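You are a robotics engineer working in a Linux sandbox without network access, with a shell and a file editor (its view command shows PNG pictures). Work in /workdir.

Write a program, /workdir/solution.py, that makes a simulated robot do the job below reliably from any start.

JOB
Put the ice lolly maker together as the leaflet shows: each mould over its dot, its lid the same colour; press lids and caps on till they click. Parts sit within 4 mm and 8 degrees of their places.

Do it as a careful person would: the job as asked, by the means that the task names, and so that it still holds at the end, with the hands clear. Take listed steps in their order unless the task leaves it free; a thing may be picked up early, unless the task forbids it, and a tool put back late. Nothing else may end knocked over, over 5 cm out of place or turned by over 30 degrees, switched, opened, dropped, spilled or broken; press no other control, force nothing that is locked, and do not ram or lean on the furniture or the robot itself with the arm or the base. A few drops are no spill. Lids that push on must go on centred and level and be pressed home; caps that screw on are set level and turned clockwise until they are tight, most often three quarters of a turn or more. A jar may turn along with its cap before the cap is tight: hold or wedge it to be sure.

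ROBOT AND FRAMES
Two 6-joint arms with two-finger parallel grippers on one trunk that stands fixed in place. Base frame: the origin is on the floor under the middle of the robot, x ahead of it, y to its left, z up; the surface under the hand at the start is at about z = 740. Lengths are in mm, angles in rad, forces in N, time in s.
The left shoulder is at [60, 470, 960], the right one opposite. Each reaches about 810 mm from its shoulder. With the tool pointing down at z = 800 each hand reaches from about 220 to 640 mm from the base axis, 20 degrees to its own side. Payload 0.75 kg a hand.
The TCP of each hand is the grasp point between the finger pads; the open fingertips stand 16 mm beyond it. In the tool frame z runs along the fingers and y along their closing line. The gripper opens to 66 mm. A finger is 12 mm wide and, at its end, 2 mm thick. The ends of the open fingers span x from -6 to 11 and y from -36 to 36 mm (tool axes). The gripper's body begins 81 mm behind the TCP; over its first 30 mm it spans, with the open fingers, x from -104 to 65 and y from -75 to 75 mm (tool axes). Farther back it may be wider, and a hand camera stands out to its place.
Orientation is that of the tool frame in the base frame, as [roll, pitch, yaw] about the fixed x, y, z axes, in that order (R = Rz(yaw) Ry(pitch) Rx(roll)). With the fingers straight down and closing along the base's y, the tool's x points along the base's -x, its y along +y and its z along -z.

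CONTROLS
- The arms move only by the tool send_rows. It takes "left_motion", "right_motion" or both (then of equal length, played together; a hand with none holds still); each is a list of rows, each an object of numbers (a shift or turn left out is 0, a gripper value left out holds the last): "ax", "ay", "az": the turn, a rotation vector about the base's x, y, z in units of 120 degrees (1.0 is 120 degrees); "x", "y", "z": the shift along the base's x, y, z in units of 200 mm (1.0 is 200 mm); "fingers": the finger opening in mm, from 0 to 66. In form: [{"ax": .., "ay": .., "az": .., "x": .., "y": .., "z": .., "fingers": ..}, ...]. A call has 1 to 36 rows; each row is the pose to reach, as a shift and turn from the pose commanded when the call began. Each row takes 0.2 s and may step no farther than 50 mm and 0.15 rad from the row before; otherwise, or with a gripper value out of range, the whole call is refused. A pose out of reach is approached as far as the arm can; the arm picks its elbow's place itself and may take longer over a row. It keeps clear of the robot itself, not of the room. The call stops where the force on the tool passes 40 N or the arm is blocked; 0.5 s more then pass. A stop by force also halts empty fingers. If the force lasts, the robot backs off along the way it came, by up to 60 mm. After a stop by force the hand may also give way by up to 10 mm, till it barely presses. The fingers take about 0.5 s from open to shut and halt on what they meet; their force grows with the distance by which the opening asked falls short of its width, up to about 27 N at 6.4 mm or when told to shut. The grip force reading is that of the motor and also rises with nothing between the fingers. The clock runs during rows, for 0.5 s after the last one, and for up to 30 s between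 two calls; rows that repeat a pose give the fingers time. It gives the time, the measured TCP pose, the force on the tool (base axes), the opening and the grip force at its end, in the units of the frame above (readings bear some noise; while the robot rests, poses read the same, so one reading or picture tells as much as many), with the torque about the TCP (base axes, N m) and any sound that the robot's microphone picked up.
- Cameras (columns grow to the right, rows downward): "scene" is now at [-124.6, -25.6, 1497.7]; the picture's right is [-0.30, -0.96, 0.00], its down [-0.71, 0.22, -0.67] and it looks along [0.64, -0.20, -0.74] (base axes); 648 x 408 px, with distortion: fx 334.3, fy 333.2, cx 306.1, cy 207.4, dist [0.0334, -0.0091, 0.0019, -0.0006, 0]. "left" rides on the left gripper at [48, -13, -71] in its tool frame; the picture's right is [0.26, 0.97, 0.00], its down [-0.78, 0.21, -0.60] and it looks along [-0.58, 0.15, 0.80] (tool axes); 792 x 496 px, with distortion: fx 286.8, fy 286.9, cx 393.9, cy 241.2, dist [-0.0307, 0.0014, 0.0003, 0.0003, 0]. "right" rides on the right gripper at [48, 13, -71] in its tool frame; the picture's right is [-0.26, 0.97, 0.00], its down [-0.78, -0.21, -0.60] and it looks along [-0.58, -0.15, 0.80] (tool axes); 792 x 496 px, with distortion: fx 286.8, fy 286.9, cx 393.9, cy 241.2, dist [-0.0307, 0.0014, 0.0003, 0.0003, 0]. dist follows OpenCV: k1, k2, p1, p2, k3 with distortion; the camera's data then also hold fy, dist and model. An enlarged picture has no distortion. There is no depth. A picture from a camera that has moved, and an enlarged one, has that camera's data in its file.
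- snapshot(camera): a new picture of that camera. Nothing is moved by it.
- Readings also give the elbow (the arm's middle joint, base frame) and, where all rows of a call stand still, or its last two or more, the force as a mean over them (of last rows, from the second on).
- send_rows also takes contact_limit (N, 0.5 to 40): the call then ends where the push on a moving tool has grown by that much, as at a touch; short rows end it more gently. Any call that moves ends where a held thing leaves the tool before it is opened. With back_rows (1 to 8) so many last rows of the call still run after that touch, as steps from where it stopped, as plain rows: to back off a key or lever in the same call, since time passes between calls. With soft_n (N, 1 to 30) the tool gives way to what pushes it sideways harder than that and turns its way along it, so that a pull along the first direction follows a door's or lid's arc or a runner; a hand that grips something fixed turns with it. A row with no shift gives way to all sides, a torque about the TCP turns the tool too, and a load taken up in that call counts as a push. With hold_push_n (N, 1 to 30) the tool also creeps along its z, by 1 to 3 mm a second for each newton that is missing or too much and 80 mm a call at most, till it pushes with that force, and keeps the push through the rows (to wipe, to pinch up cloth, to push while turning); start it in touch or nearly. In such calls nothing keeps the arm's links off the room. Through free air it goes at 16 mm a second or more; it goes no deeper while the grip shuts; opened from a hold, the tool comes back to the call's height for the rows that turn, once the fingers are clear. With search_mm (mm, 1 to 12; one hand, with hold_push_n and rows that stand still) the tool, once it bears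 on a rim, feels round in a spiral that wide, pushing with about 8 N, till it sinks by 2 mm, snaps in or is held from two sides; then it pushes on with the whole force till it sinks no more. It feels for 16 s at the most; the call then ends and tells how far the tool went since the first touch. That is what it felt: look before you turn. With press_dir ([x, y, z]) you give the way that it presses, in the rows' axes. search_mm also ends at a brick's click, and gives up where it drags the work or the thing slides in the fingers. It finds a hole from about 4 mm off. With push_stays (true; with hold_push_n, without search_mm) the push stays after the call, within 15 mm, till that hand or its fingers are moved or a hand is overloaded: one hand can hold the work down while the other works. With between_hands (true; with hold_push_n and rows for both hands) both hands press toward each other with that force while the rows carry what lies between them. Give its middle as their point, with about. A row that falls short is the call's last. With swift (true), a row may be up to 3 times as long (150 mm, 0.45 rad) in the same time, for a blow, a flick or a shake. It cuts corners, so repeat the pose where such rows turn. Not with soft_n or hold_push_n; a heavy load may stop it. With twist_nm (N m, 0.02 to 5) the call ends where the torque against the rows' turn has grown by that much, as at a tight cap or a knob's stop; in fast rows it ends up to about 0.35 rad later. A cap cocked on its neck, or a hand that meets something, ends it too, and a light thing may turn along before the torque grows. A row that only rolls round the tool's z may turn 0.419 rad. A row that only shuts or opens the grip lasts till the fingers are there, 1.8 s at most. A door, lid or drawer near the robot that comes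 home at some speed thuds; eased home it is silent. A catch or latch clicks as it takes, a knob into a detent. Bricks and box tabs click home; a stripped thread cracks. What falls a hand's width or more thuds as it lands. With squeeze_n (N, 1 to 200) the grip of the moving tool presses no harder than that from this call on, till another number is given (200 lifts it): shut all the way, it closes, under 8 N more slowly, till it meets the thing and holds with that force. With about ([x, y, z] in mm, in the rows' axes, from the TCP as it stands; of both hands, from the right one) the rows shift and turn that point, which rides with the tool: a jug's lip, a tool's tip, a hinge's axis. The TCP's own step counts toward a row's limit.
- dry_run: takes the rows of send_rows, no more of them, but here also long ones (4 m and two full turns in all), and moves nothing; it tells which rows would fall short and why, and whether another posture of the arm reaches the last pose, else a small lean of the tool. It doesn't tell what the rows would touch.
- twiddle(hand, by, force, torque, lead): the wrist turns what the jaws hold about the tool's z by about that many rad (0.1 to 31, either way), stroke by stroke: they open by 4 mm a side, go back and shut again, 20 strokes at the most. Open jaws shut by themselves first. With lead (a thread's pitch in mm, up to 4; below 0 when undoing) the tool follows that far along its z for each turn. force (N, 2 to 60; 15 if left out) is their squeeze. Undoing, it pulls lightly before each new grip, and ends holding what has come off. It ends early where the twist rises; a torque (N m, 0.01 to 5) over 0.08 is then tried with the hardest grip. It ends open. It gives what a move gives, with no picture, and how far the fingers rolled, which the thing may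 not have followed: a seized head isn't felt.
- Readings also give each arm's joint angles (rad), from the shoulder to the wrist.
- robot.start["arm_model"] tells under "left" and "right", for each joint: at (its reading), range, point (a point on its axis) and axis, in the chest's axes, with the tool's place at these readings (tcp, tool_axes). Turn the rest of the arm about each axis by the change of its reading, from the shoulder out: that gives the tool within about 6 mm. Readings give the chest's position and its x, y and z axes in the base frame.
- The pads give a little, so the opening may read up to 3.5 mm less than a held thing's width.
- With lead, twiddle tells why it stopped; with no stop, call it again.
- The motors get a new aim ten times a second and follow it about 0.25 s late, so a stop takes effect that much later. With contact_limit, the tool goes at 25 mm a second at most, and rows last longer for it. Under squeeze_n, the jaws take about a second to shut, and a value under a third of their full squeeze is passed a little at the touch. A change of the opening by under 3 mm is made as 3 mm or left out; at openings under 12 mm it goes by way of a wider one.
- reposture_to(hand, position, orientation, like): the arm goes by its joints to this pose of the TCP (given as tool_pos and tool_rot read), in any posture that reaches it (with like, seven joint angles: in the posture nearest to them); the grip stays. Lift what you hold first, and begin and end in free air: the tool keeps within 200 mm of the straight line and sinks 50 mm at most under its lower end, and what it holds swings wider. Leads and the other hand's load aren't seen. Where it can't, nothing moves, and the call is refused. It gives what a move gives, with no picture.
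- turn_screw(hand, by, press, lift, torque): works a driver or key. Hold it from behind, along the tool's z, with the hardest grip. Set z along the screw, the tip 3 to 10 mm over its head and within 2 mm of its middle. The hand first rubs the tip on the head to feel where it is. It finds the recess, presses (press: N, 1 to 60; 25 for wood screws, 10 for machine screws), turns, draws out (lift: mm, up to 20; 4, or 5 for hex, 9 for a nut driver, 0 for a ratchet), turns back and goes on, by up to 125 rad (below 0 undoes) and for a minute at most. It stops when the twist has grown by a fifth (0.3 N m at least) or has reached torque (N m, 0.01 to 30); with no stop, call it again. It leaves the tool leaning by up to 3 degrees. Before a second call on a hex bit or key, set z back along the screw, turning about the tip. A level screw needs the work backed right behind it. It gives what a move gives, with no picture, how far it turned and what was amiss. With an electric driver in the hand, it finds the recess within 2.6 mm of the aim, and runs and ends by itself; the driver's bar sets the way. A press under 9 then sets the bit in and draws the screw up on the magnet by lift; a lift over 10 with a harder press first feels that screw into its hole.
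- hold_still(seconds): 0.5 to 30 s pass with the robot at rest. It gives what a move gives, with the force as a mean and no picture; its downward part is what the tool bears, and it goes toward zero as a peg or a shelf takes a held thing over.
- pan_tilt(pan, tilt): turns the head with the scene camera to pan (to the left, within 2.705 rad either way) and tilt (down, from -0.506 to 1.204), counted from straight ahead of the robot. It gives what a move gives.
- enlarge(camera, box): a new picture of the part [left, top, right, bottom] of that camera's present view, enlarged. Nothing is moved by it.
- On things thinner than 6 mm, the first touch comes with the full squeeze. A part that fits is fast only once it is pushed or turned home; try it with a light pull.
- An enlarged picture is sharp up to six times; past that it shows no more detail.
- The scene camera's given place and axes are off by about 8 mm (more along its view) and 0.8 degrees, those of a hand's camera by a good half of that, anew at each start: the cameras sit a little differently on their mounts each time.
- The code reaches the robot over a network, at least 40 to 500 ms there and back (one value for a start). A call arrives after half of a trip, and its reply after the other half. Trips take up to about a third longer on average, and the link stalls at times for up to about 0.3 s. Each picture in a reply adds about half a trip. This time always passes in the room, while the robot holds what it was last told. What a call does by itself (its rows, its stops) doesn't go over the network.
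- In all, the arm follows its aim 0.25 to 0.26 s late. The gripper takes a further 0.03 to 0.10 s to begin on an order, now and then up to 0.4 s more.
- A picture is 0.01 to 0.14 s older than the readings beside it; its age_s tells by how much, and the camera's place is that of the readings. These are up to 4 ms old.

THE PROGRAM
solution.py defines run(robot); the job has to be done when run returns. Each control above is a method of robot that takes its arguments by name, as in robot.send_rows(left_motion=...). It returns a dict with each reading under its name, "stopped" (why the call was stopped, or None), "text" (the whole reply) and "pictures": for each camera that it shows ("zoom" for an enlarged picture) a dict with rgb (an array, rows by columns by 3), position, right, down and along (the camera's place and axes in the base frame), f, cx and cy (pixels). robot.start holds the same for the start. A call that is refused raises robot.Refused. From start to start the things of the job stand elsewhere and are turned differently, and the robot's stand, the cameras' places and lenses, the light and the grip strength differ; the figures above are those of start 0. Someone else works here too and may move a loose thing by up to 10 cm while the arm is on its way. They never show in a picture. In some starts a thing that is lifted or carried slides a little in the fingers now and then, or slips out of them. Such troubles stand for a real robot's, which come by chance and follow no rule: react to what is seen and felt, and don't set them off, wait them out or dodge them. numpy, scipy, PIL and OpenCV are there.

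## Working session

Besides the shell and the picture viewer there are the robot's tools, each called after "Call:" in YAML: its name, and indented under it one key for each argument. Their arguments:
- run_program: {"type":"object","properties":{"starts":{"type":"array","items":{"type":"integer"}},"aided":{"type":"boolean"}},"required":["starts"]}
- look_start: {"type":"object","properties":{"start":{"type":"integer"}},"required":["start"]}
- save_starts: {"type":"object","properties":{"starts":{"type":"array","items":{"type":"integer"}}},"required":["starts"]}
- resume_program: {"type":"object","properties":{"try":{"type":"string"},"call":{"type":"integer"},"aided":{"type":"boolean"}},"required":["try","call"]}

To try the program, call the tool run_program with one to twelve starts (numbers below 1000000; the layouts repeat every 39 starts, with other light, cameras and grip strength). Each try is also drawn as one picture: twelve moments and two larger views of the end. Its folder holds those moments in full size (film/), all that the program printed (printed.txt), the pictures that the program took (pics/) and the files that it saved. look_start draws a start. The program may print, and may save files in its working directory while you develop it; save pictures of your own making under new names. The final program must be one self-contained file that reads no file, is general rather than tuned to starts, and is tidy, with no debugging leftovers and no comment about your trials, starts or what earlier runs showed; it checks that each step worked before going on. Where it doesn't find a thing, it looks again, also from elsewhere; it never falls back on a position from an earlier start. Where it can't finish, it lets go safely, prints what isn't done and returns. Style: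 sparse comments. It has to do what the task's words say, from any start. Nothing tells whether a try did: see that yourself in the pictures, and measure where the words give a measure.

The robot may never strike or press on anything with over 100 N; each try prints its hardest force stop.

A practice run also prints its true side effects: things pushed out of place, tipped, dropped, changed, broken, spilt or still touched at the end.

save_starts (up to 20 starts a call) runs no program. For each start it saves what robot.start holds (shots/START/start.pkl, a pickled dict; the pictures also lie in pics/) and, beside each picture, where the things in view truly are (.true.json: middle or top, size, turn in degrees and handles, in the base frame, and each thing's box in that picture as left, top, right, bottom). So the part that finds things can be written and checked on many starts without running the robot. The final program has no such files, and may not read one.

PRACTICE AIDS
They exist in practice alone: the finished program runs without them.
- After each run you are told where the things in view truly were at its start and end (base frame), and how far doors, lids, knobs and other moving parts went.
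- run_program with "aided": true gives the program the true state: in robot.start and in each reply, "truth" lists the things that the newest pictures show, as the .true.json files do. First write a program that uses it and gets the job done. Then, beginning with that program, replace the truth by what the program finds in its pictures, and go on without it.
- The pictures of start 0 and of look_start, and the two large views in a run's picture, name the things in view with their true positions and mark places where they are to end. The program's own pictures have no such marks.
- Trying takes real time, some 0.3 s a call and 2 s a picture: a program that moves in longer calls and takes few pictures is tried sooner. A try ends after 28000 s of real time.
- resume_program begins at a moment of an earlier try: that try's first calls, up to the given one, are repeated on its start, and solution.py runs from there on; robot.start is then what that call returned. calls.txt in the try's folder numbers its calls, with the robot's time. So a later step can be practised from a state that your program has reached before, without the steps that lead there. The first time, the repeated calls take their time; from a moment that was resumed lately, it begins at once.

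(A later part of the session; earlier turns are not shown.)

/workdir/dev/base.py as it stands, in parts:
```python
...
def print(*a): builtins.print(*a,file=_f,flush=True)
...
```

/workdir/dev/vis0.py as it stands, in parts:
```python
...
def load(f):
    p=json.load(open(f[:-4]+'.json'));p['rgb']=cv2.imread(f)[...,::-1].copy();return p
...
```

View /workdir/v/a.png

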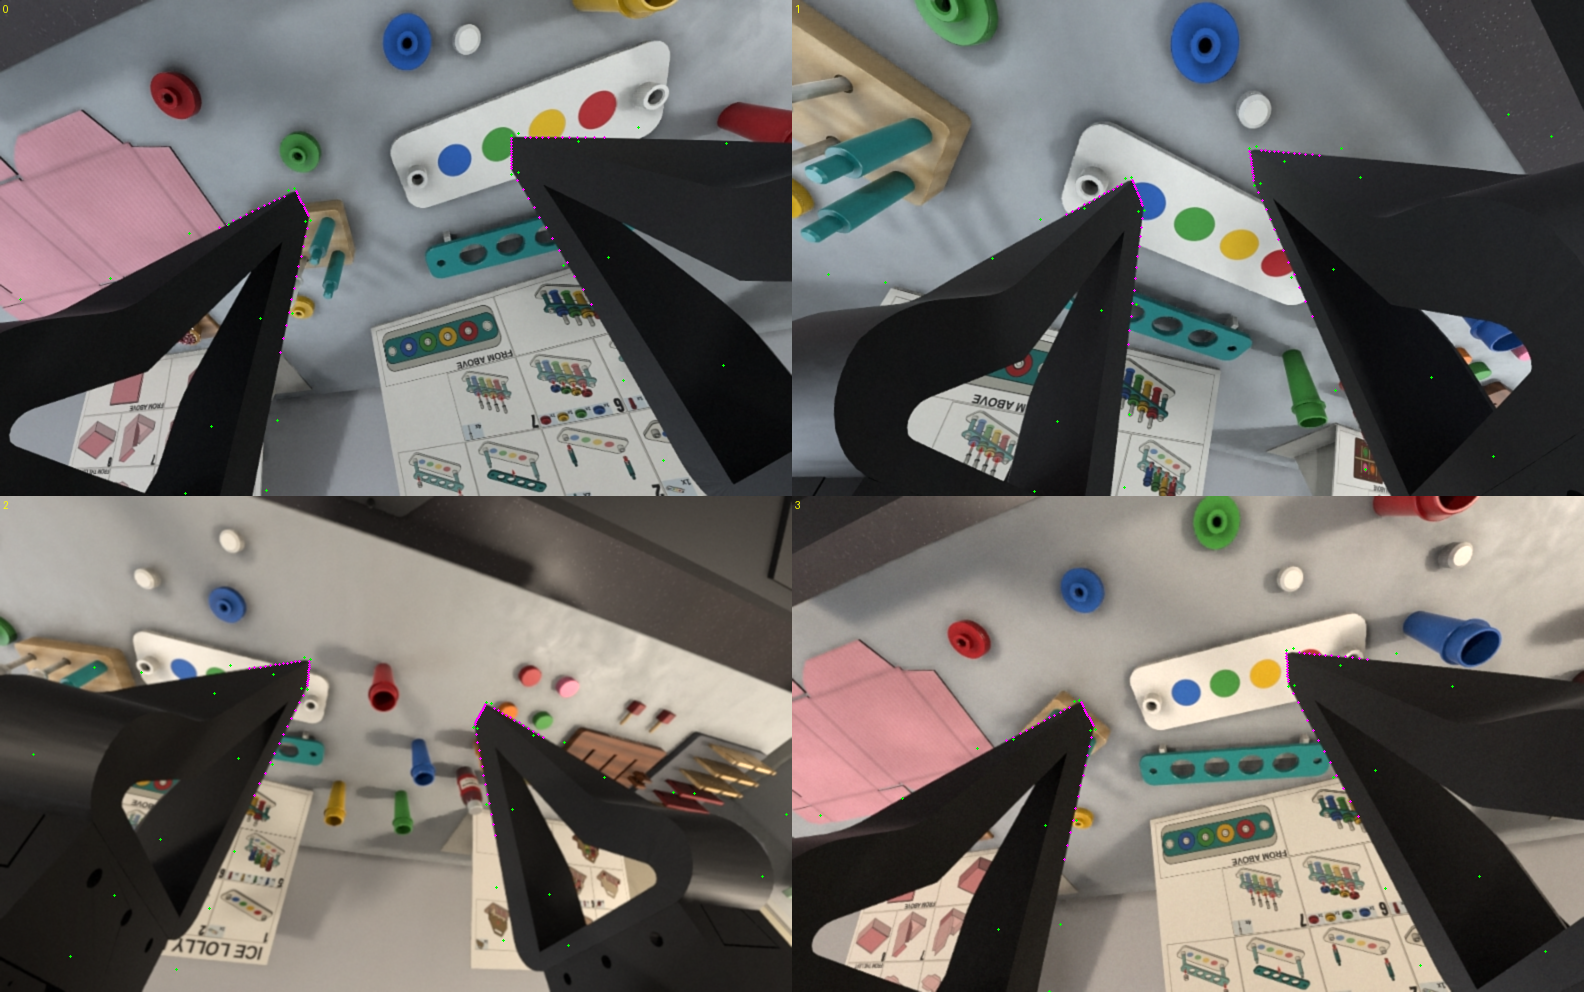

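View /workdir/start0/pics/000_scene.png

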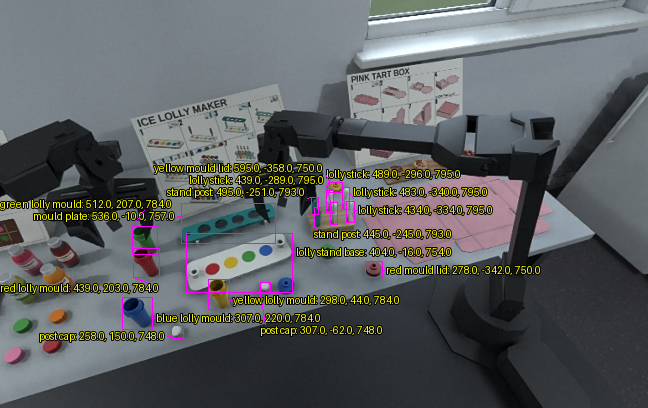

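```bash
cd /workdir && cat dev/vis0.py dev/geo1.py dev/geo2.py dev/mont.py; ls runs/003_start0/pics runs/004_start0/pics | head -150; cat shots/0/pics/*scene*.true.json | head -c 3000
```

```text
import numpy as np, cv2, json, glob, pickle
from scipy.spatial.transform import Rotation as Ro
np.set_printoptions(precision=2,suppress=True,linewidth=200)
UP=np.array([0,0,1.])
def rot(v): return Ro.from_rotvec(v).as_matrix()
def rotvec(R): return Ro.from_matrix(R).as_rotvec()
def unit(v): return v/np.maximum(np.linalg.norm(v,axis=-1,keepdims=True),1e-9)
class View:
    def __init__(s,pic):
        s.rgb=pic['rgb'];s.c=np.array(pic['position'],float)
        u,_,v=np.linalg.svd(np.c_[pic['right'],pic['down'],pic['along']]);s.R=u@v
        s.f=np.array([pic['f'],pic.get('fy',pic['f'])]);s.pp=np.array([pic['cx'],pic['cy']])
        s.dist=np.array(pic.get('dist',[0]*5),float)
        s.img=cv2.GaussianBlur(s.rgb.astype(np.float32),(0,0),0.6)
        s.dark=(cv2.blur(s.rgb.max(2),(5,5))<38).astype(np.uint8)
        s.dark=cv2.dilate(cv2.morphologyEx(s.dark,cv2.MORPH_OPEN,np.ones((15,15),np.uint8)),np.ones((9,9),np.uint8))
    def project(s,X):
        P=(X-s.c)@s.R;z=np.maximum(P[...,2],1e-3);x=P[...,0]/z;y=P[...,1]/z
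        k1,k2,p1,p2,_=s.dist;r2=np.minimum(x*x+y*y,4);g=1+k1*r2+k2*r2*r2
        return np.stack([x*g+2*p1*x*y+p2*(r2+2*x*x),y*g+p1*(r2+2*y*y)+2*p2*x*y],-1)*s.f+s.pp
    def ray(s,uv):
        K=np.array([[s.f[0],0,s.pp[0]],[0,s.f[1],s.pp[1]],[0,0,1]])
        n=cv2.undistortPoints(np.array(uv,float).reshape(-1,1,2),K,s.dist).reshape(-1,2)
        return unit(np.c_[n,np.ones(len(n))]@s.R.T)
    def hit(s,uv,z):
        d=s.ray(uv);return s.c+d*((z-s.c[2])/d[:,2])[:,None]
def load(f):
    p=json.load(open(f[:-4]+'.json'));p['rgb']=cv2.imread(f)[...,::-1].copy();return p
HUE=dict(red=352,yellow=46,green=115,blue=217,teal=182)
def member(col,name):
    col=col+4
    if name=='white': return col.min(-1)/110
    if name=='dark': return -col.max(-1)/110
    s=col.sum(-1);a=(col[...,0]-.5*(col[...,1]+col[...,2]))/s;b=.866*(col[...,1]-col[...,2])/s
    h=np.radians(HUE[name]);al=a*np.cos(h)+b*np.sin(h);ac=-a*np.sin(h)+b*np.cos(h)
    return np.clip((al-1.2*np.abs(ac))/0.25,0,1.2)
def ring(r,h,o=(0,0),n=40):
    a=np.arange(n)*2*np.pi/n;N=np.c_[np.cos(a),np.sin(a),0*a]
    return N*r+[o[0],o[1],h],N,np.c_[-N[:,1],N[:,0],0*a]
def rrect(a,b,c,h,step=5):
    X=[];N=[]
    for k,(sx,sy) in enumerate(((1,1),(-1,1),(-1,-1),(1,-1))):
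        ctr=np.array([sx*(a-c),sy*(b-c),h])
        for t in np.linspace(0,np.pi/2,6)[1:-1]+k*np.pi/2:
            n=np.array([np.cos(t),np.sin(t),0]);X.append(ctr+c*n);N.append(n)
        t=(k+1)*np.pi/2;n=np.array([np.cos(t),np.sin(t),0]);d=np.array([-n[1],n[0],0]);L=2*((a,b)[k%2]-c)
        for u in np.linspace(0,L,int(L/step)+2): X.append(ctr+c*n+u*d);N.append(n)
    X=np.array(X);N=np.array(N);return X,N,np.c_[-N[:,1],N[:,0],0*N[:,0]]
def find_edges(v,X,N,T,cls,L,sig):
    u=v.project(X);t=unit(v.project(X+.05*T)-u);n=np.c_[-t[:,1],t[:,0]]
    n*=np.sign(((v.project(X+.05*N)-u)*n).sum(1))[:,None]
    k=np.arange(-L-3,L+3.1,.5)
    P=(u[:,None]+k[None,:,None]*n[:,None]).astype(np.float32)
    prof=sum(cv2.remap(v.img,*(P+d*t[:,None]).astype(np.float32).transpose(2,0,1),cv2.INTER_LINEAR) for d in(-1,0,1))/3
    g=np.linalg.norm(prof[:,2:]-prof[:,:-2],axis=2);g=np.pad(g,((0,0),(1,1)))
    m=np.zeros(prof.shape[:2],np.float32)
    for c in set(cls): m[cls==c]=member(prof[cls==c],c)
    dm=np.zeros_like(m);dm[:,4:-4]=m[:,:-8]-m[:,8:]
    pk=(g>=np.roll(g,1,1))&(g>np.roll(g,-1,1))
    sc=pk*np.clip(dm,0,.5)*np.sqrt(np.minimum(g,30))*np.exp(-.5*(k/sig)**2)*(np.abs(k)<=L)
    j=sc.argmax(1).clip(1,len(k)-2);i=np.arange(len(X))
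    a,b,c=g[i,j-1],g[i,j],g[i,j+1]
    off=k[j]+.5*np.clip(.5*(a-c)/np.minimum(a-2*b+c,-1e-6),-.5,.5)
    H,W=v.dark.shape;ui=u.round().astype(int)
    ok=(ui[:,0]>4)&(ui[:,0]<W-5)&(ui[:,1]>4)&(ui[:,1]<H-5)&((X-v.c)@v.R[:,2]>20)
    ok&=v.dark[ui[:,1].clip(0,H-1),ui[:,0].clip(0,W-1)]==0
    return u,n,off,ok&(dm[i,j]>.1)&(b>4)&(sc[i,j]>0)
import sys;sys.path.insert(0,'dev')
from vis0 import *
from scipy.optimize import least_squares
run='runs/004_start0'
files=sorted(glob.glob(run+'/pics/*_right.png')+glob.glob(run+'/pics/*_left.png'))[2:]
G=dict(pitch=48.,dr=18.,bz=8.,sock=115.,sr=6.,sz=28.,ba=135.,bb=45.,bc=20.,pa=133.,pb=28.,pc=14.,pz=21.,pr=17.8,psr=5.5,psock=115.,px=536.,py=-10.,pyaw=-85.,ppitch=48.)
def model(G):
    out=[]
    Rb=rot(UP*np.radians(-83));pb=np.array([404,-16,740.])
    Rp=rot(UP*np.radians(G['pyaw']));pp=np.array([G['px'],G['py'],740.])
    def add(t,R,p,c,sg=1,name=''): out.append((t[0]@R.T+p,sg*t[1]@R.T,t[2]@R.T,np.array([c]*len(t[0])),np.array([name]*len(t[0]))))
    for i,c in enumerate(('red','yellow','green','blue')):
        add(ring(G['dr'],G['bz'],((i-1.5)*G['pitch'],0)),Rb,pb,c,1,'dot')
        add(ring(G['pr'],G['pz'],((i-1.5)*G['ppitch'],0)),Rp,pp,'teal',-1,'hole')
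    for s in(-1,1):
        add(ring(G['sr'],G['sz'],(s*G['sock'],0),20),Rb,pb,'white',-1,'sock')
        add(ring(G['psr'],G['pz'],(s*G['psock'],0),20),Rp,pp,'teal',-1,'hole')
    add(rrect(G['ba'],G['bb'],G['bc'],G['bz']),Rb,pb,'white',1,'base')
    add(rrect(G['pa'],G['pb'],G['pc'],G['pz']),Rp,pp,'teal',1,'plate')
    return [np.concatenate(x) for x in zip(*out)]
def assoc(v,G,L,sig):
    X,N,T,cls,nm=model(G)
    u,n,off,ok=find_edges(v,X,N,T,cls,L,sig)
    ok&=~((cls=='teal')&(((v.c-X)*N).sum(1)>0))
    return np.where(ok)[0],(u+n*off[:,None])[ok],n[ok]
def fitcam(v,G,sched):
    X=model(G)[0]
    for L,sig in sched:
        i,q,n=assoc(v,G,L,sig);c0,R0=v.c.copy(),v.R.copy()
        def res(x):
            v.c=c0+x[:3];v.R=rot(x[3:]/200)@R0
            return np.r_[((v.project(X[i])-q)*n).sum(1),x*.02]
        r=least_squares(res,np.zeros(6),loss='cauchy',f_scale=max(sig/4,.4));rr=res(r.x)
    return len(i),np.median(np.abs(rr[:-6]))
def coarse(v,G):
    Rb=rot(UP*np.radians(-83));pb=np.array([404,-16,740.]);A=[];B=[]
    for i,c in enumerate(('red','yellow','green','blue')):
        X=pb+Rb@[(i-1.5)*48,0,8];m=(member(v.img,c)>.5).astype(np.uint8)
        n,lab,stt,cen=cv2.connectedComponentsWithStats(m);u=v.project(X)
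        area=cv2.contourArea(v.project(ring(18,0)[0]+X).astype(np.float32))
        d=[np.linalg.norm(cen[k]-u) if .7<stt[k,4]/area<1.4 else 1e9 for k in range(1,n)]
        if d and min(d)<45:A.append(unit(X-v.c));B.append(v.ray(cen[1+np.argmin(d)])[0])
    if not A: return False
    w=np.mean(np.cross(B,A),0);v.R=rot(w)@v.R;return True
if __name__=='__main__':
    V=[]
    for f in files:
        v=View(load(f));v.name=f;v.c0,v.R0=v.c.copy(),v.R.copy()
        if not coarse(v,G): print(f,'none');continue
        n,e=fitcam(v,G,[(14,10),(10,6),(6,3),(4,2),(3,1.5)])
        print(f[-13:],n,round(e,2),v.c-v.c0,np.degrees(rotvec(v.R@v.R0.T)))
        if n>150 and e<.6:V.append(v)
    keys=[k for k in G if k not in('pitch','sz')]
    from scipy.sparse import lil_matrix
    for it in range(3):
        A=[assoc(v,G,3,1.5) for v in V];C=[(v.c.copy(),v.R.copy()) for v in V];G0=dict(G)
        def res(x):
            for k,key in enumerate(keys):G[key]=G0[key]+x[k]
            G['bc']=G0['bc'];G['pc']=G0['pc'];G['ba']=G0['ba'];G['pa']=G0['pa'];G['bb']=G0['bb'];G['pb']=G0['pb']
            X,N=model(G)[:2];out=[x[:len(keys)]*.1]
            for j,v in enumerate(V):
                y=x[len(keys)+6*j:][:6];v.c=C[j][0]+y[:3];v.R=rot(y[3:]/200)@C[j][1];i,q,n=A[j]
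                out.append(((v.project(X[i])-q)*n).sum(1))
            return np.concatenate(out)
        S=lil_matrix((len(res(np.zeros(len(keys)+6*len(V)))),len(keys)+6*len(V)));S[:,:len(keys)]=1;o=len(keys)
        for j in range(len(V)):S[o:o+len(A[j][0]),len(keys)+6*j:len(keys)+6*j+6]=1;o+=len(A[j][0])
        r=least_squares(res,np.zeros(S.shape[1]),jac_sparsity=S,loss='cauchy',f_scale=.5,max_nfev=12,x_scale='jac');rr=res(r.x)
        print({k:round(float(x),2) for k,x in G.items()},np.median(np.abs(rr)))
    pickle.dump(([(v.name,v.c,v.R,v.c0,v.R0) for v in V],G),open('v/geo1.pkl','wb'))
    ims=[]
    for v in V[3::12]:
        im=cv2.resize(v.rgb,None,fx=2,fy=2,interpolation=cv2.INTER_CUBIC)
        for u in v.project(model(G)[0]): cv2.circle(im,tuple((u*2+.5).round().astype(int).clip(-9999,9999)),1,(255,0,255),-1)
        ims.append(im[:700,200:1300])
    from mont import mont;mont(ims,'v/a.png',2,.9)
import sys;sys.path.insert(0,'dev')
from geo1 import *
from mont import mont
V,G=pickle.load(open('v/geo1.pkl','rb'))
G.update(sock=116,psock=116,sr=5.8,bz=8.,pz=21.)
Z=[View(load(f'runs/004_start0/pics/00{i}_zoom.png')) for i in(6,7,8,9)]
v=Z[0];c0,R0=v.c.copy(),v.R.copy();v.dark[:]=0
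Rb=rot(UP*np.radians(-83));pb=np.array([404,-16,740.])
def up(u): return np.array(u)/1.4
A=[unit(pb+Rb@[(i-1.5)*48,0,8]-v.c) for i in range(4)];B=v.ray([up(u) for u in([236,480],[385,466],[533,453],[680,440])])
v.R=rot(np.cross(B,A).mean(0))@v.R
print(fitcam(v,G,[(14,10),(10,6),(6,3),(4,2),(3,1.5)]),v.c-c0,np.degrees(rotvec(v.R@R0.T)))
for z in Z[1:]: z.c=v.c;z.R=v.R
def rect(v,o,ex,ey,xs,ys,k=6):
    x=np.arange(xs[0],xs[1],1/k);y=np.arange(ys[1],ys[0],-1/k)
    X=o+x[None,:,None]*ex+y[:,None,None]*ey;u=v.project(X).astype(np.float32)
    im=cv2.remap(v.rgb,u[...,0],u[...,1],cv2.INTER_CUBIC);im=np.clip(im*1.5,0,255).astype(np.uint8)
    for a in range(-300,300,5):
        if xs[0]<=a<xs[1]:
            im[::4,int((a-xs[0])*k)]=(255,0,255) if a%10==0 else(90,0,90)
            if a%10==0:cv2.putText(im,str(a),(int((a-xs[0])*k)-8,12),0,.35,(255,255,0))
        if ys[0]<a<=ys[1]:
            im[int((ys[1]-a)*k),::4]=(255,0,255) if a%10==0 else(90,0,90)
            if a%10==0:cv2.putText(im,str(a),(0,int((ys[1]-a)*k)+3),0,.35,(255,255,0))
    return im
def side(v,xy,xs,ys,k=6):
    o=np.r_[xy,740.];d=unit((o-v.c)*[1,1,0]);return rect(v,o,np.cross(d,UP),UP,xs,ys,k)
if __name__=='__main__':
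    mont([rect(Z[0],pb+[0,0,8],Rb[:,0],Rb[:,1],(80,145),(-50,50),8),rect(Z[0],pb+[0,0,28],Rb[:,0],Rb[:,1],(95,140),(-20,20),14),
      rect(Z[0],np.array([G['px'],G['py'],761]),*rot(UP*np.radians(G['pyaw'])).T[:2],(50,140),(-40,40),7)],'v/b.png',3,1)
    ims=[side(Z[1],[445,-245],(-20,20),(0,110),7),side(Z[1],[439,-289],(-20,20),(0,115),7),side(Z[3],[298,44],(-25,25),(-15,110),7),side(Z[3],[307,-62],(-18,18),(-15,35),12),side(Z[1],[595,-358],(-26,26),(-20,40),9)]
    W=sum(i.shape[1] for i in ims);M=np.zeros((900,W,3),np.uint8);o=0
    for i in ims:M[:i.shape[0],o:o+i.shape[1]]=i;o+=i.shape[1]
    cv2.imwrite('v/a.png',M[...,::-1])
import sys
from PIL import Image, ImageDraw
def mont(files,out,cols=2,scale=1.0,labels=None):
    ims=[Image.open(f).convert('RGB') if isinstance(f,str) else Image.fromarray(f) for f in files]
    ims=[i.resize((int(i.width*scale),int(i.height*scale)),Image.LANCZOS) for i in ims]
    w=max(i.width for i in ims);h=max(i.height for i in ims)
    rows=(len(ims)+cols-1)//cols
    M=Image.new('RGB',(w*cols,h*rows))
    d=ImageDraw.Draw(M)
    for k,i in enumerate(ims):
        M.paste(i,((k%cols)*w,(k//cols)*h))
        t=labels[k] if labels else (files[k][-30:] if isinstance(files[k],str) else str(k))
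        d.text(((k%cols)*w+3,(k//cols)*h+3),t,fill=(255,255,0))
    M.save(out)
if __name__=='__main__':
    mont(sys.argv[4:],sys.argv[1],int(sys.argv[2]),float(sys.argv[3]))
runs/003_start0/pics:
000_left.json
000_left.png
000_right.json
000_right.png
000_scene.json
000_scene.png
006_right.json
006_right.png
008_zoom.json
008_zoom.png
012_right.json
012_right.png
015_right.json
015_right.png
019_right.json
019_right.png
022_right.json
022_right.png
026_right.json
026_right.png
030_right.json
030_right.png
034_right.json
034_right.png

runs/004_start0/pics:
000_left.json
000_left.png
000_right.json
000_right.png
000_scene.json
000_scene.png
005_scene.json
005_scene.png
006_zoom.json
006_zoom.png
007_zoom.json
007_zoom.png
008_zoom.json
008_zoom.png
009_zoom.json
009_zoom.png
011_right.json
011_right.png
014_right.json
014_right.png
016_right.json
016_right.png
019_right.json
019_right.png
021_right.json
021_right.png
023_right.json
023_right.png
026_right.json
026_right.png
028_right.json
028_right.png
031_right.json
031_right.png
033_right.json
033_right.png
035_right.json
035_right.png
038_right.json
038_right.png
041_right.json
041_right.png
043_right.json
043_right.png
045_right.json
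045_right.png
048_right.json
048_right.png
050_right.json
050_right.png
053_right.json
053_right.png
055_right.json
055_right.png
058_right.json
058_right.png
060_right.json
060_right.png
062_right.json
062_right.png
065_right.json
065_right.png
067_right.json
067_right.png
070_right.json
070_right.png
072_right.json
072_right.png
076_left.json
076_left.png
079_left.json
079_left.png
081_left.json
081_left.png
083_left.json
083_left.png
086_left.json
086_left.png
088_left.json
088_left.png
090_left.json
090_left.png
093_left.json
093_left.png
096_left.json
096_left.png
098_left.json
098_left.png
100_left.json
100_left.png
103_left.json
103_left.png
105_left.json
105_left.png
108_left.json
108_left.png
110_left.json
110_left.png
113_left.json
113_left.png
115_left.json
115_left.png
117_left.json
117_left.png
120_left.json
120_left.png
122_left.json
122_left.png
124_left.json
124_left.png
127_left.json
127_left.png
129_left.json
129_left.png
131_left.json
131_left.png
134_left.json
134_left.png
136_left.json
136_left.png
{"time_s": 0.0, "things": [{"name": "lolly stand base", "centre": [404.0, -16.0, 754.0], "size": [270.0, 90.0, 28.0], "yaw": -83.0, "tilt": 0, "foot_top_z": [740.0, 768.0], "box": [186, 233, 292, 292]}, {"name": "mould plate", "centre": [536.0, -10.0, 757.0], "size": [266.0, 56.0, 7.0], "yaw": -85.0, "tilt": 0, "foot_top_z": [754.0, 761.0], "box": [181, 203, 275, 243]}, {"name": "stand post", "centre": [445.0, -245.0, 793.0], "size": [18.0, 18.0, 88.0], "yaw": -97.0, "tilt": 0, "foot_top_z": [749.0, 837.0], "box": [314, 207, 321, 227]}, {"name": "stand post", "centre": [495.0, -251.0, 793.0], "size": [18.0, 18.0, 88.0], "yaw": -97.0, "tilt": 0, "foot_top_z": [749.0, 837.0], "box": [311, 197, 318, 214]}, {"name": "red lolly mould", "centre": [439.0, 203.0,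 784.0], "size": [41.0, 41.0, 88.0], "yaw": -131.0, "tilt": 0, "foot_top_z": [740.0, 828.0], "box": [133, 248, 159, 277]}, {"name": "lolly stick", "centre": [439.0, -289.0, 795.0], "size": [18.0, 18.0, 102.0], "yaw": -97.0, "tilt": 0, "foot_top_z": [744.0, 846.0], "box": [330, 202, 337, 224]}, {"name": "yellow lolly mould", "centre": [298.0, 44.0, 784.0], "size": [41.0, 41.0, 88.0], "yaw": 167.0, "tilt": 0, "foot_top_z": [740.0, 828.0], "box": [208, 279, 229, 309]}, {"name": "lolly stick", "centre": [434.0, -334.0, 795.0], "size": [18.0, 18.0, 102.0], "yaw": -97.0, "tilt": 0, "foot_top_z": [744.0, 846.0], "box": [346, 201, 354, 222]}, {"name": "green lolly mould", "centre": [512.0, 207.0, 784.0], "size": [41.0, 41.0, 88.0], "yaw": 94.0, "tilt": 0, "foot_top_z": [740.0, 828.0], "box": [132, 226, 157, 254]}, {"name": "lolly stick", "centre": [489.0, -296.0, 795.0], "size": [18.0, 18.0, 102.0], "yaw": -97.0, "tilt": 0, "foot_top_z": [744.0, 846.0], "box": [326, 190, 333, 212]}, {"name": "blue lolly mould", "centre": [307.0, 220.0, 784.0], "size": [41.0, 41.0, 88.0], "yaw": -66.0, "tilt": 0, "foot_top_z": [740.0, 828.0], "box": [122, 297, 152, 329]}, {"name": "lolly stick", "centre": [483.0, -340.0, 795.0], "size": [18.0, 18.0, 102.0], "yaw": -97.0, "tilt": 0, "foot_top_z": [744.0, 846.0], "box": [342, 187, 349, 209]}, {"name": "post cap", "centre": [307.0, -62.0, 748.0], "size": [22.0, 22.0, 17.0], "yaw": -80.0, "tilt": 0, "foot_top_z": [740.0, 757.0], "box": [260, 282, 270, 293]}, {"name": "post cap", "centre": [258.0, 150.0, 748.0], "size": [22.0, 22.0, 17.0], "yaw": -128.0, "tilt": 0, "foot_top_z": [740.0, 757.0], "box": [171, 325, 183, 338]}, {"name": "red mould lid", "centre": [278.0, -342.0, 750.0], "size": [42.0, 41.0, 20.0], "yaw": -144.0, "tilt": 0, "foot_top_z": [740.0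, 760.0], "box": [365, 261, 382, 277]}, {"name": "yellow mould lid", "centre": [595.0, -358.0, 750.0], "size": [42.0, 41.0, 20.0], "yaw": 102.0, "tilt": 0, "foot_top_z": [740.0, 760.0], "box": [329, 182, 342, 192]}]}
```

```bash
cd /workdir && python3 dev/mont.py v/a.png 2 1.0 runs/004_start0/pics/00{6,7,8,9}_zoom.png && python3 dev/mont.py v/b.png 2 1.0 runs/003_start0/pics/0{06,12,15,19,22,26,30,34}_right.png
```

```text
(no output)
```

View /workdir/v/a.png

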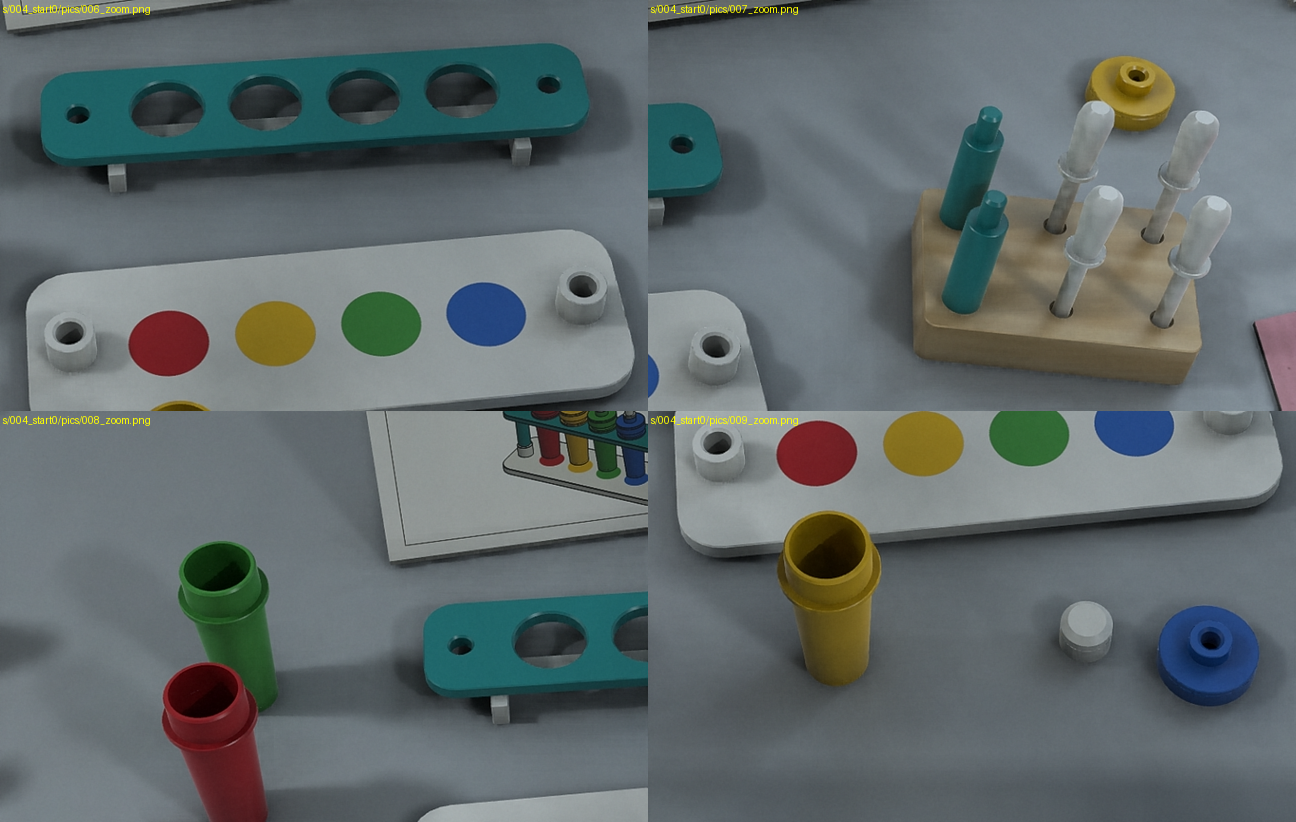

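View /workdir/v/b.png

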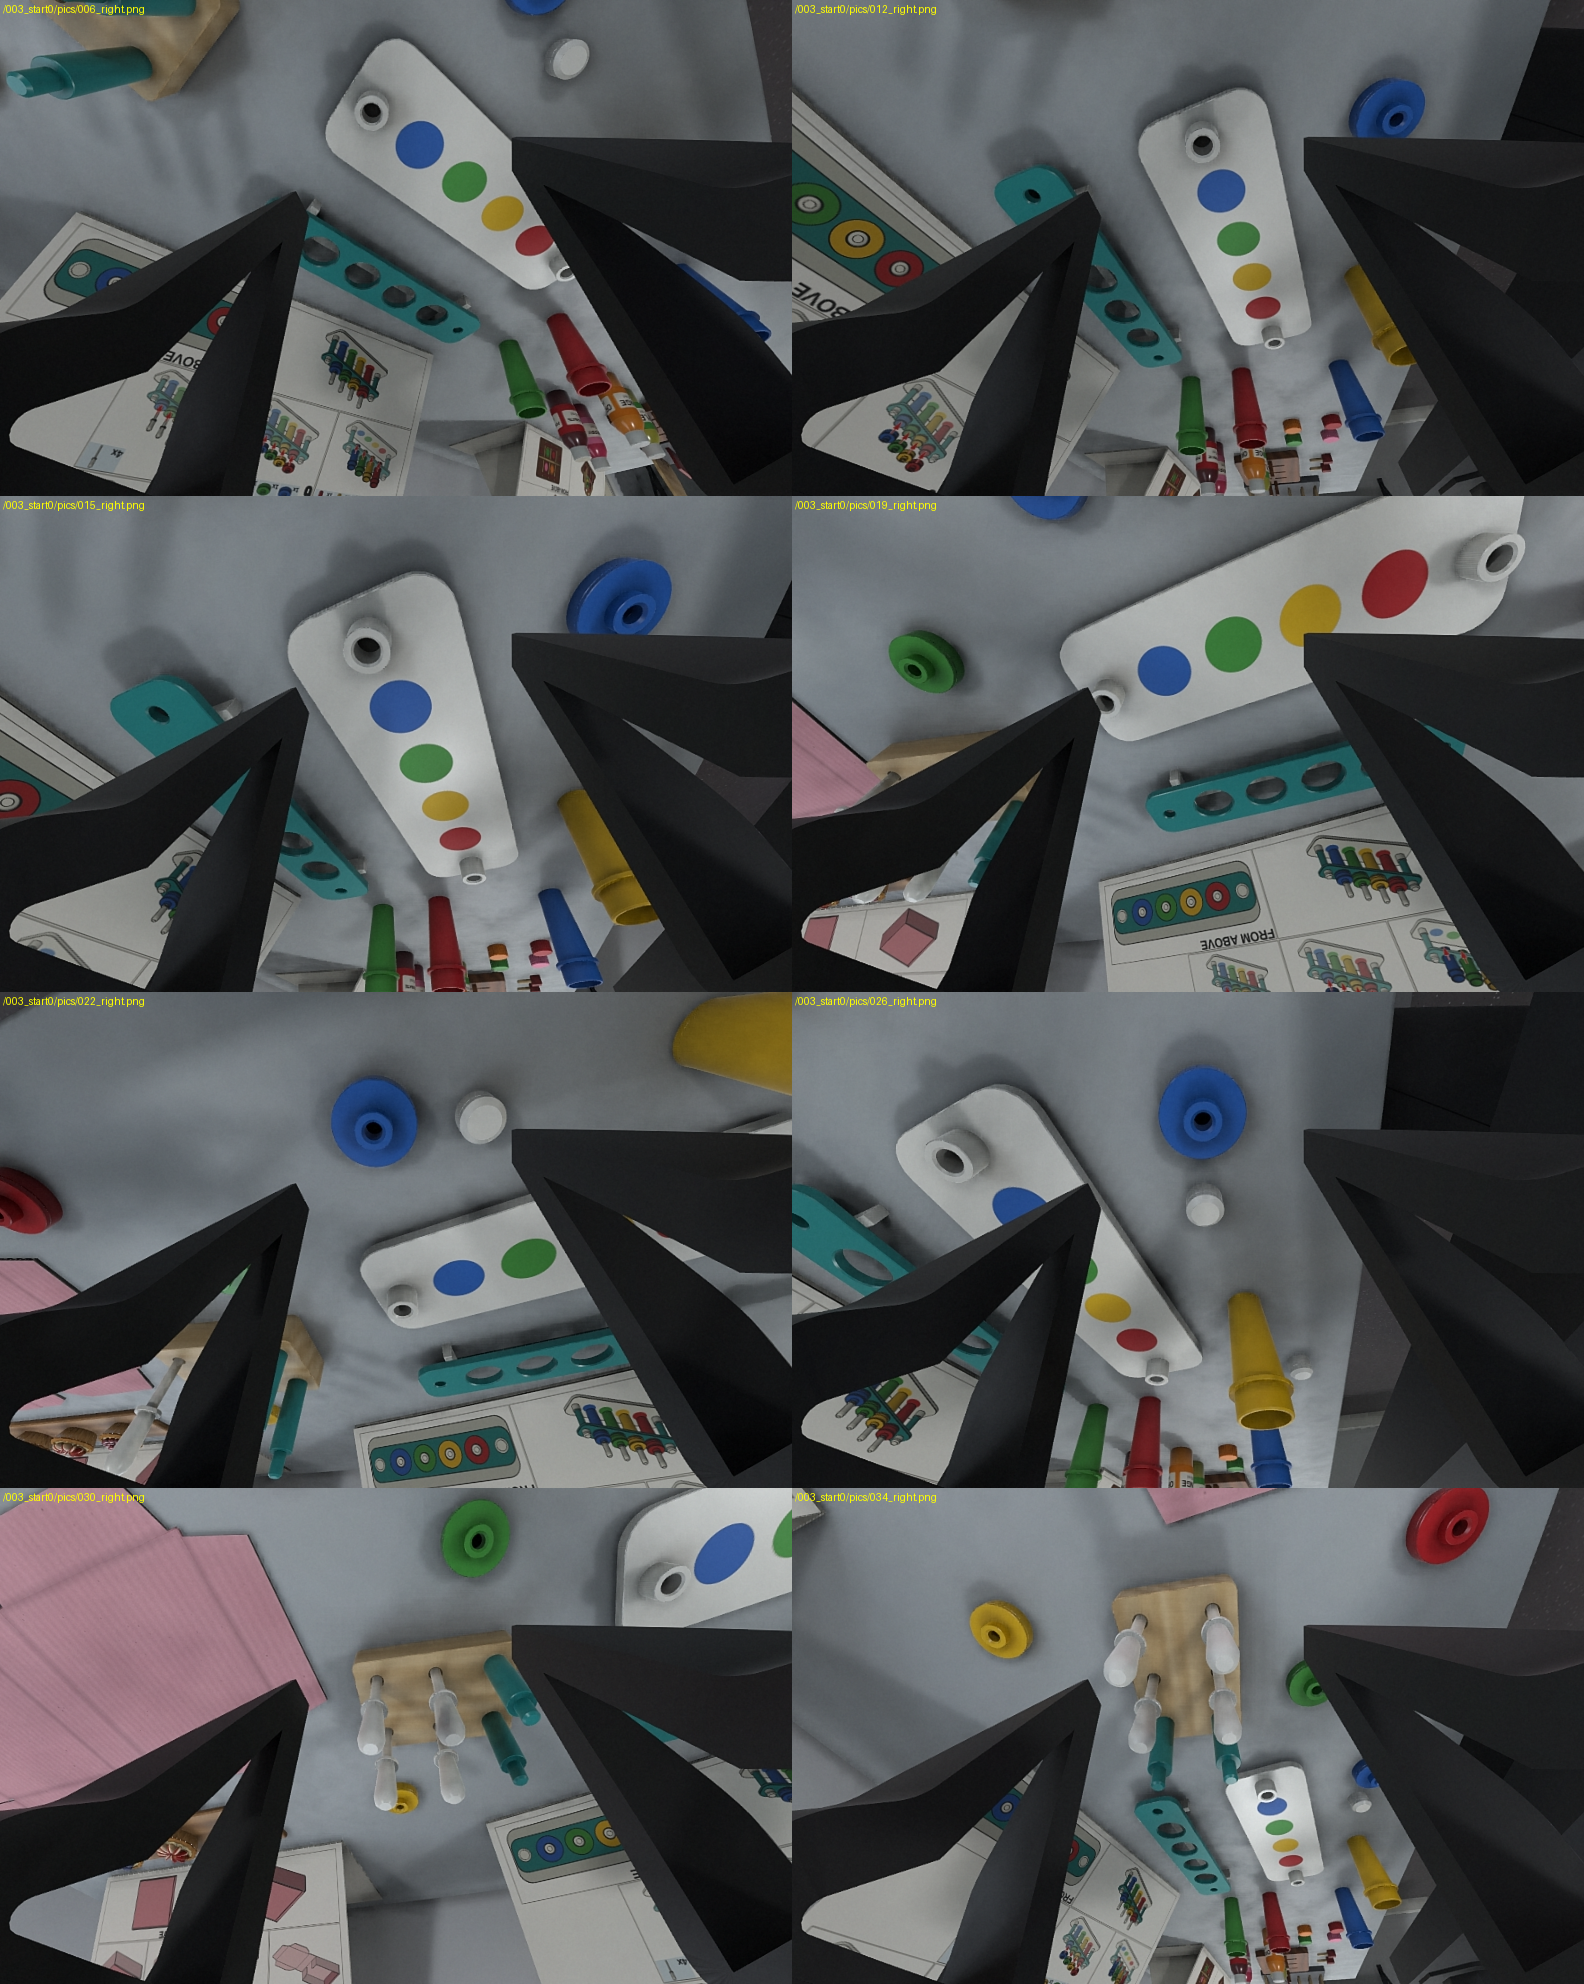

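```bash
cd /workdir && python3 dev/errm.py 2>&1 | grep -A1 -E "^(right|left) (gwt|gt) " ; python3 - <<'E'
import pickle,numpy as np
L=pickle.load(open('runs/004_start0/log.pkl','rb'))
for e in L[:10]: print(e['n'],e['name'],{k:v for k,v in e['args'].items() if 'motion' not in k},{c:{k:np.round(v,3).tolist() for k,v in p.items() if k in('f','cx','cy','along','position')} for c,p in e['pics'].items()})
print(L[0]['reply']['text'])
for s in range(20):
    st=pickle.load(open(f'shots/{s}/start.pkl','rb'));print(s,st['left_joint angles'],st['right_joint angles'],st['right_tool_pos'],st['pictures']['scene']['rgb'].shape,st['pictures']['left']['rgb'].shape,round(st['pictures']['scene']['f']))
print(st.keys())
E
```

```text
right gt [0.76 0.73 0.63 0.17 0.12 0.11] 
      [ 0.14  0.7   1.46  0.75 -2.05 -0.52 -4.69 -4.05 13.28  1.24 -5.1   1.29 -0.01  0.39  5.41  2.59  0.69 -2.63]
right gwt [0.44 0.48 0.45 0.09 0.07 0.11] 
      [  0.09   0.38   0.39   0.83  -1.06   0.03  -6.76  -2.96   6.99   1.77  -2.47   0.22  -0.03   0.2    1.16   0.51  -3.1   -4.14 -12.14   0.39   0.18  -2.29]
--
left gt [0.75 0.61 0.91 0.18 0.28 0.1 ] 
      [ 1.17  0.57 -0.82 -3.52  1.67  2.15 -5.94  0.    9.61 -0.03 -2.04 -0.28 -0.37  0.52  1.28 -0.59  1.78 -0.87]
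left gwt [0.43 0.5  0.62 0.07 0.13 0.08] 
      [  1.21  -1.91  -0.57  -3.49   2.61   1.72  -5.95   1.68   2.55   0.63   0.32  -0.23  -0.15   0.27  -2.55  -2.28   1.24  -2.03 -15.19   0.5    2.37  -0.55]
1 send_rows {} {}
2 send_rows {} {}
3 pan_tilt {'pan': 0.0, 'tilt': 0.93} {}
4 snapshot {'camera': 'scene'} {'scene': {'position': [-127.0, 0.1, 1489.2], 'along': [0.597, 0.0, -0.802], 'f': 334.3, 'cx': 306.1, 'cy': 207.4}}
5 enlarge {'camera': 'scene', 'box': [254, 160, 362, 228]} {'zoom': {'position': [-127.0, 0.1, 1489.2], 'along': [0.597, 0.0, -0.802], 'f': 2006.2, 'cx': 312.4, 'cy': 286.0}}
6 enlarge {'camera': 'scene', 'box': [340, 150, 448, 218]} {'zoom': {'position': [-127.0, 0.1, 1489.2], 'along': [0.597, 0.0, -0.802], 'f': 2012.8, 'cx': -203.2, 'cy': 346.6}}
7 enlarge {'camera': 'scene', 'box': [190, 140, 298, 208]} {'zoom': {'position': [-127.0, 0.1, 1489.2], 'along': [0.597, 0.0, -0.802], 'f': 2012.8, 'cx': 696.3, 'cy': 407.0}}
8 enlarge {'camera': 'scene', 'box': [254, 210, 362, 278]} {'zoom': {'position': [-127.0, 0.1, 1489.2], 'along': [0.597, 0.0, -0.802], 'f': 2007.7, 'cx': 312.6, 'cy': -14.6}}
9 send_rows {} {}
10 snapshot {'camera': 'right'} {'right': {'position': [235.4, -178.7, 908.9], 'along': [0.715, 0.64, -0.281], 'f': 286.8, 'cx': 393.9, 'cy': 241.2}}
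time_s: 2.7
left_tool_pos: [299.7, 419.5, 1003.1]
left_tool_rot: [-3.129, -0.007, 2.971]
left_ft_force: [9.1, -2.6, 2.5]
left_moment: [0.17, 0.23, 0.03]
left_opening: 65.9
left_grasp_force: 0.1
left_joint angles: [0.197, -0.353, 0.0, 2.122, 0.014, 1.379, 0.023]
left_elbow: [13.1, 479.1, 1262.1]
right_tool_pos: [328.6, -127.5, 987.8]
right_tool_rot: [-3.131, -0.01, -3.138]
right_ft_force: [-3.6, -4.9, -2.4]
right_moment: [0.21, -0.08, -0.04]
right_opening: 65.9
right_grasp_force: 0.0
right_joint angles: [0.906, 0.286, 0.0, 1.431, 0.002, 1.442, 0.901]
right_elbow: [146.8, -359.0, 1231.0]
left joints allow a turn about the tool's z of: [2.967, -2.967]
chest position: [-0.0, 0.1, 960.0]
chest axes: [[1.0, 0.0, 0.0], [0.0, 1.0, 0.0], [0.0, 0.0, 1.0]]
head pan, tilt: [-0.3, 0.831]
0 [0.883, 0.162, 0.0, 1.475, 0.0, 1.522, 0.88] [0.906, 0.286, 0.0, 1.431, 0.002, 1.44, 0.901] [328.5, -127.5, 987.6] (408, 648, 3) (496, 792, 3) 334
1 [0.885, 0.168, 0.0, 1.414, 0.002, 1.576, 0.881] [0.92, 0.346, 0.0, 1.154, 0.0, 1.658, 0.913] [335.2, -109.4, 1043.7] (408, 648, 3) (496, 792, 3) 276
2 [0.262, 0.243, 0.0, 1.414, -0.002, 1.501, 0.26] [1.082, 0.44, 0.0, 1.063, 0.003, 1.656, 1.077] [283.6, -48.2, 1027.1] (408, 648, 3) (496, 792, 3) 293
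3 [1.079, 0.442, 0.0, 0.925, -0.002, 1.792, 1.073] [0.431, 0.115, 0.0, 1.41, 0.0, 1.632, 0.428] [414.7, -306.6, 1065.2] (408, 648, 3) (496, 792, 3) 313
4 [0.773, 0.382, 0.0, 1.335, 0.0, 1.443, 0.77] [0.915, 0.323, 0.0, 1.21, 0.0, 1.627, 0.909] [333.1, -114.8, 1037.2] (408, 648, 3) (496, 792, 3) 294
5 [1.065, 0.353, 0.0, 1.028, 0.0, 1.778, 1.059] [0.894, 0.218, 0.0, 1.475, 0.0, 1.464, 0.888] [321.8, -144.7, 1003.9] (408, 648, 3) (496, 792, 3) 280
6 [0.897, 0.232, 0.0, 1.384, 0.0, 1.541, 0.894] [0.909, 0.302, 0.0, 1.222, 0.0, 1.634, 0.906] [331.5, -120.9, 1043.4] (408, 648, 3) (496, 792, 3) 268
7 [0.696, 0.099, 0.0, 1.696, 0.002, 1.363, 0.695] [1.056, 0.279, 0.0, 1.145, 0.002, 1.733, 1.049] [273.4, -92.4, 1076.3] (408, 648, 3) (496, 792, 3) 329
8 [0.347, 0.227, 0.0, 1.51, -0.002, 1.421, 0.346] [0.939, 0.438, 0.0, 1.136, 0.0, 1.585, 0.932] [341.8, -84.1, 1005.4] (408, 648, 3) (496, 792, 3) 254
9 [0.733, 0.222, 0.0, 1.482, -0.002, 1.456, 0.728] [-0.653, 0.412, 0.0, 1.386, 0.0, 1.367, -0.649] [427.8, -750.9, 944.3] (408, 648, 3) (496, 792, 3) 257
10 [0.88, 0.14, 0.0, 1.44, 0.002, 1.578, 0.876] [1.056, 0.262, 0.0, 1.244, 0.002, 1.651, 1.052] [272.2, -94.5, 1054.1] (408, 648, 3) (496, 792, 3) 330
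11 [0.726, 0.202, 0.0, 1.531, 0.0, 1.422, 0.723] [0.909, 0.305, 0.0, 1.426, 0.0, 1.426, 0.904] [330.2, -122.7, 980.3] (408, 648, 3) (496, 792, 3) 254
12 [0.888, 0.194, 0.0, 1.323, 0.0, 1.642, 0.885] [-0.693, 0.04, 0.0, 1.681, 0.0, 1.45, -0.691] [338.5, -701.5, 1012.6] (408, 648, 3) (496, 792, 3) 259
13 [0.904, 0.281, 0.0, 1.391, 0.002, 1.485, 0.901] [1.044, 0.154, 0.0, 1.328, 0.0, 1.676, 1.04] [261.3, -123.4, 1074.3] (408, 648, 3) (496, 792, 3) 298
14 [0.771, 0.377, 0.0, 1.337, 0.002, 1.445, 0.768] [-0.78, 0.037, 0.0, 1.66, 0.0, 1.477, -0.778] [317.3, -724.7, 1020.7] (408, 648, 3) (496, 792, 3) 294
15 [0.478, 0.129, 0.0, 1.674, -0.002, 1.354, 0.475] [1.073, 0.384, 0.0, 1.08, 0.0, 1.695, 1.068] [281.1, -63.5, 1048.0] (408, 648, 3) (496, 792, 3) 305
16 [0.89, 0.197, 0.0, 1.405, 0.0, 1.555, 0.887] [-0.717, 0.031, 0.0, 1.536, -0.002, 1.604, -0.716] [333.7, -708.7, 1059.1] (408, 648, 3) (496, 792, 3) 344
17 [0.649, 0.188, 0.0, 1.442, 0.0, 1.527, 0.646] [0.944, 0.464, 0.0, 1.203, 0.0, 1.492, 0.941] [343.3, -79.0, 973.5] (408, 648, 3) (496, 792, 3) 299
18 [0.901, 0.257, 0.0, 1.403, -0.002, 1.501, 0.895] [0.469, 0.243, 0.0, 1.393, -0.002, 1.524, 0.466] [439.6, -277.2, 1018.0] (408, 648, 3) (496, 792, 3) 304
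19 [0.902, 0.271, 0.0, 1.293, 0.002, 1.595, 0.901] [0.902, 0.257, 0.0, 1.255, -0.002, 1.646, 0.897] [326.9, -132.7, 1053.2] (408, 648, 3) (496, 792, 3) 284
dict_keys(['stopped', 'text', 'time_s', 'left_tool_pos', 'left_tool_rot', 'left_ft_force', 'left_moment', 'left_opening', 'left_grasp_force', 'left_joint angles', 'left_elbow', 'right_tool_pos', 'right_tool_rot', 'right_ft_force', 'right_moment', 'right_opening', 'right_grasp_force', 'right_joint angles', 'right_elbow', 'chest position', 'chest axes', 'head pan, tilt', 'pictures', 'arm_model'])
```

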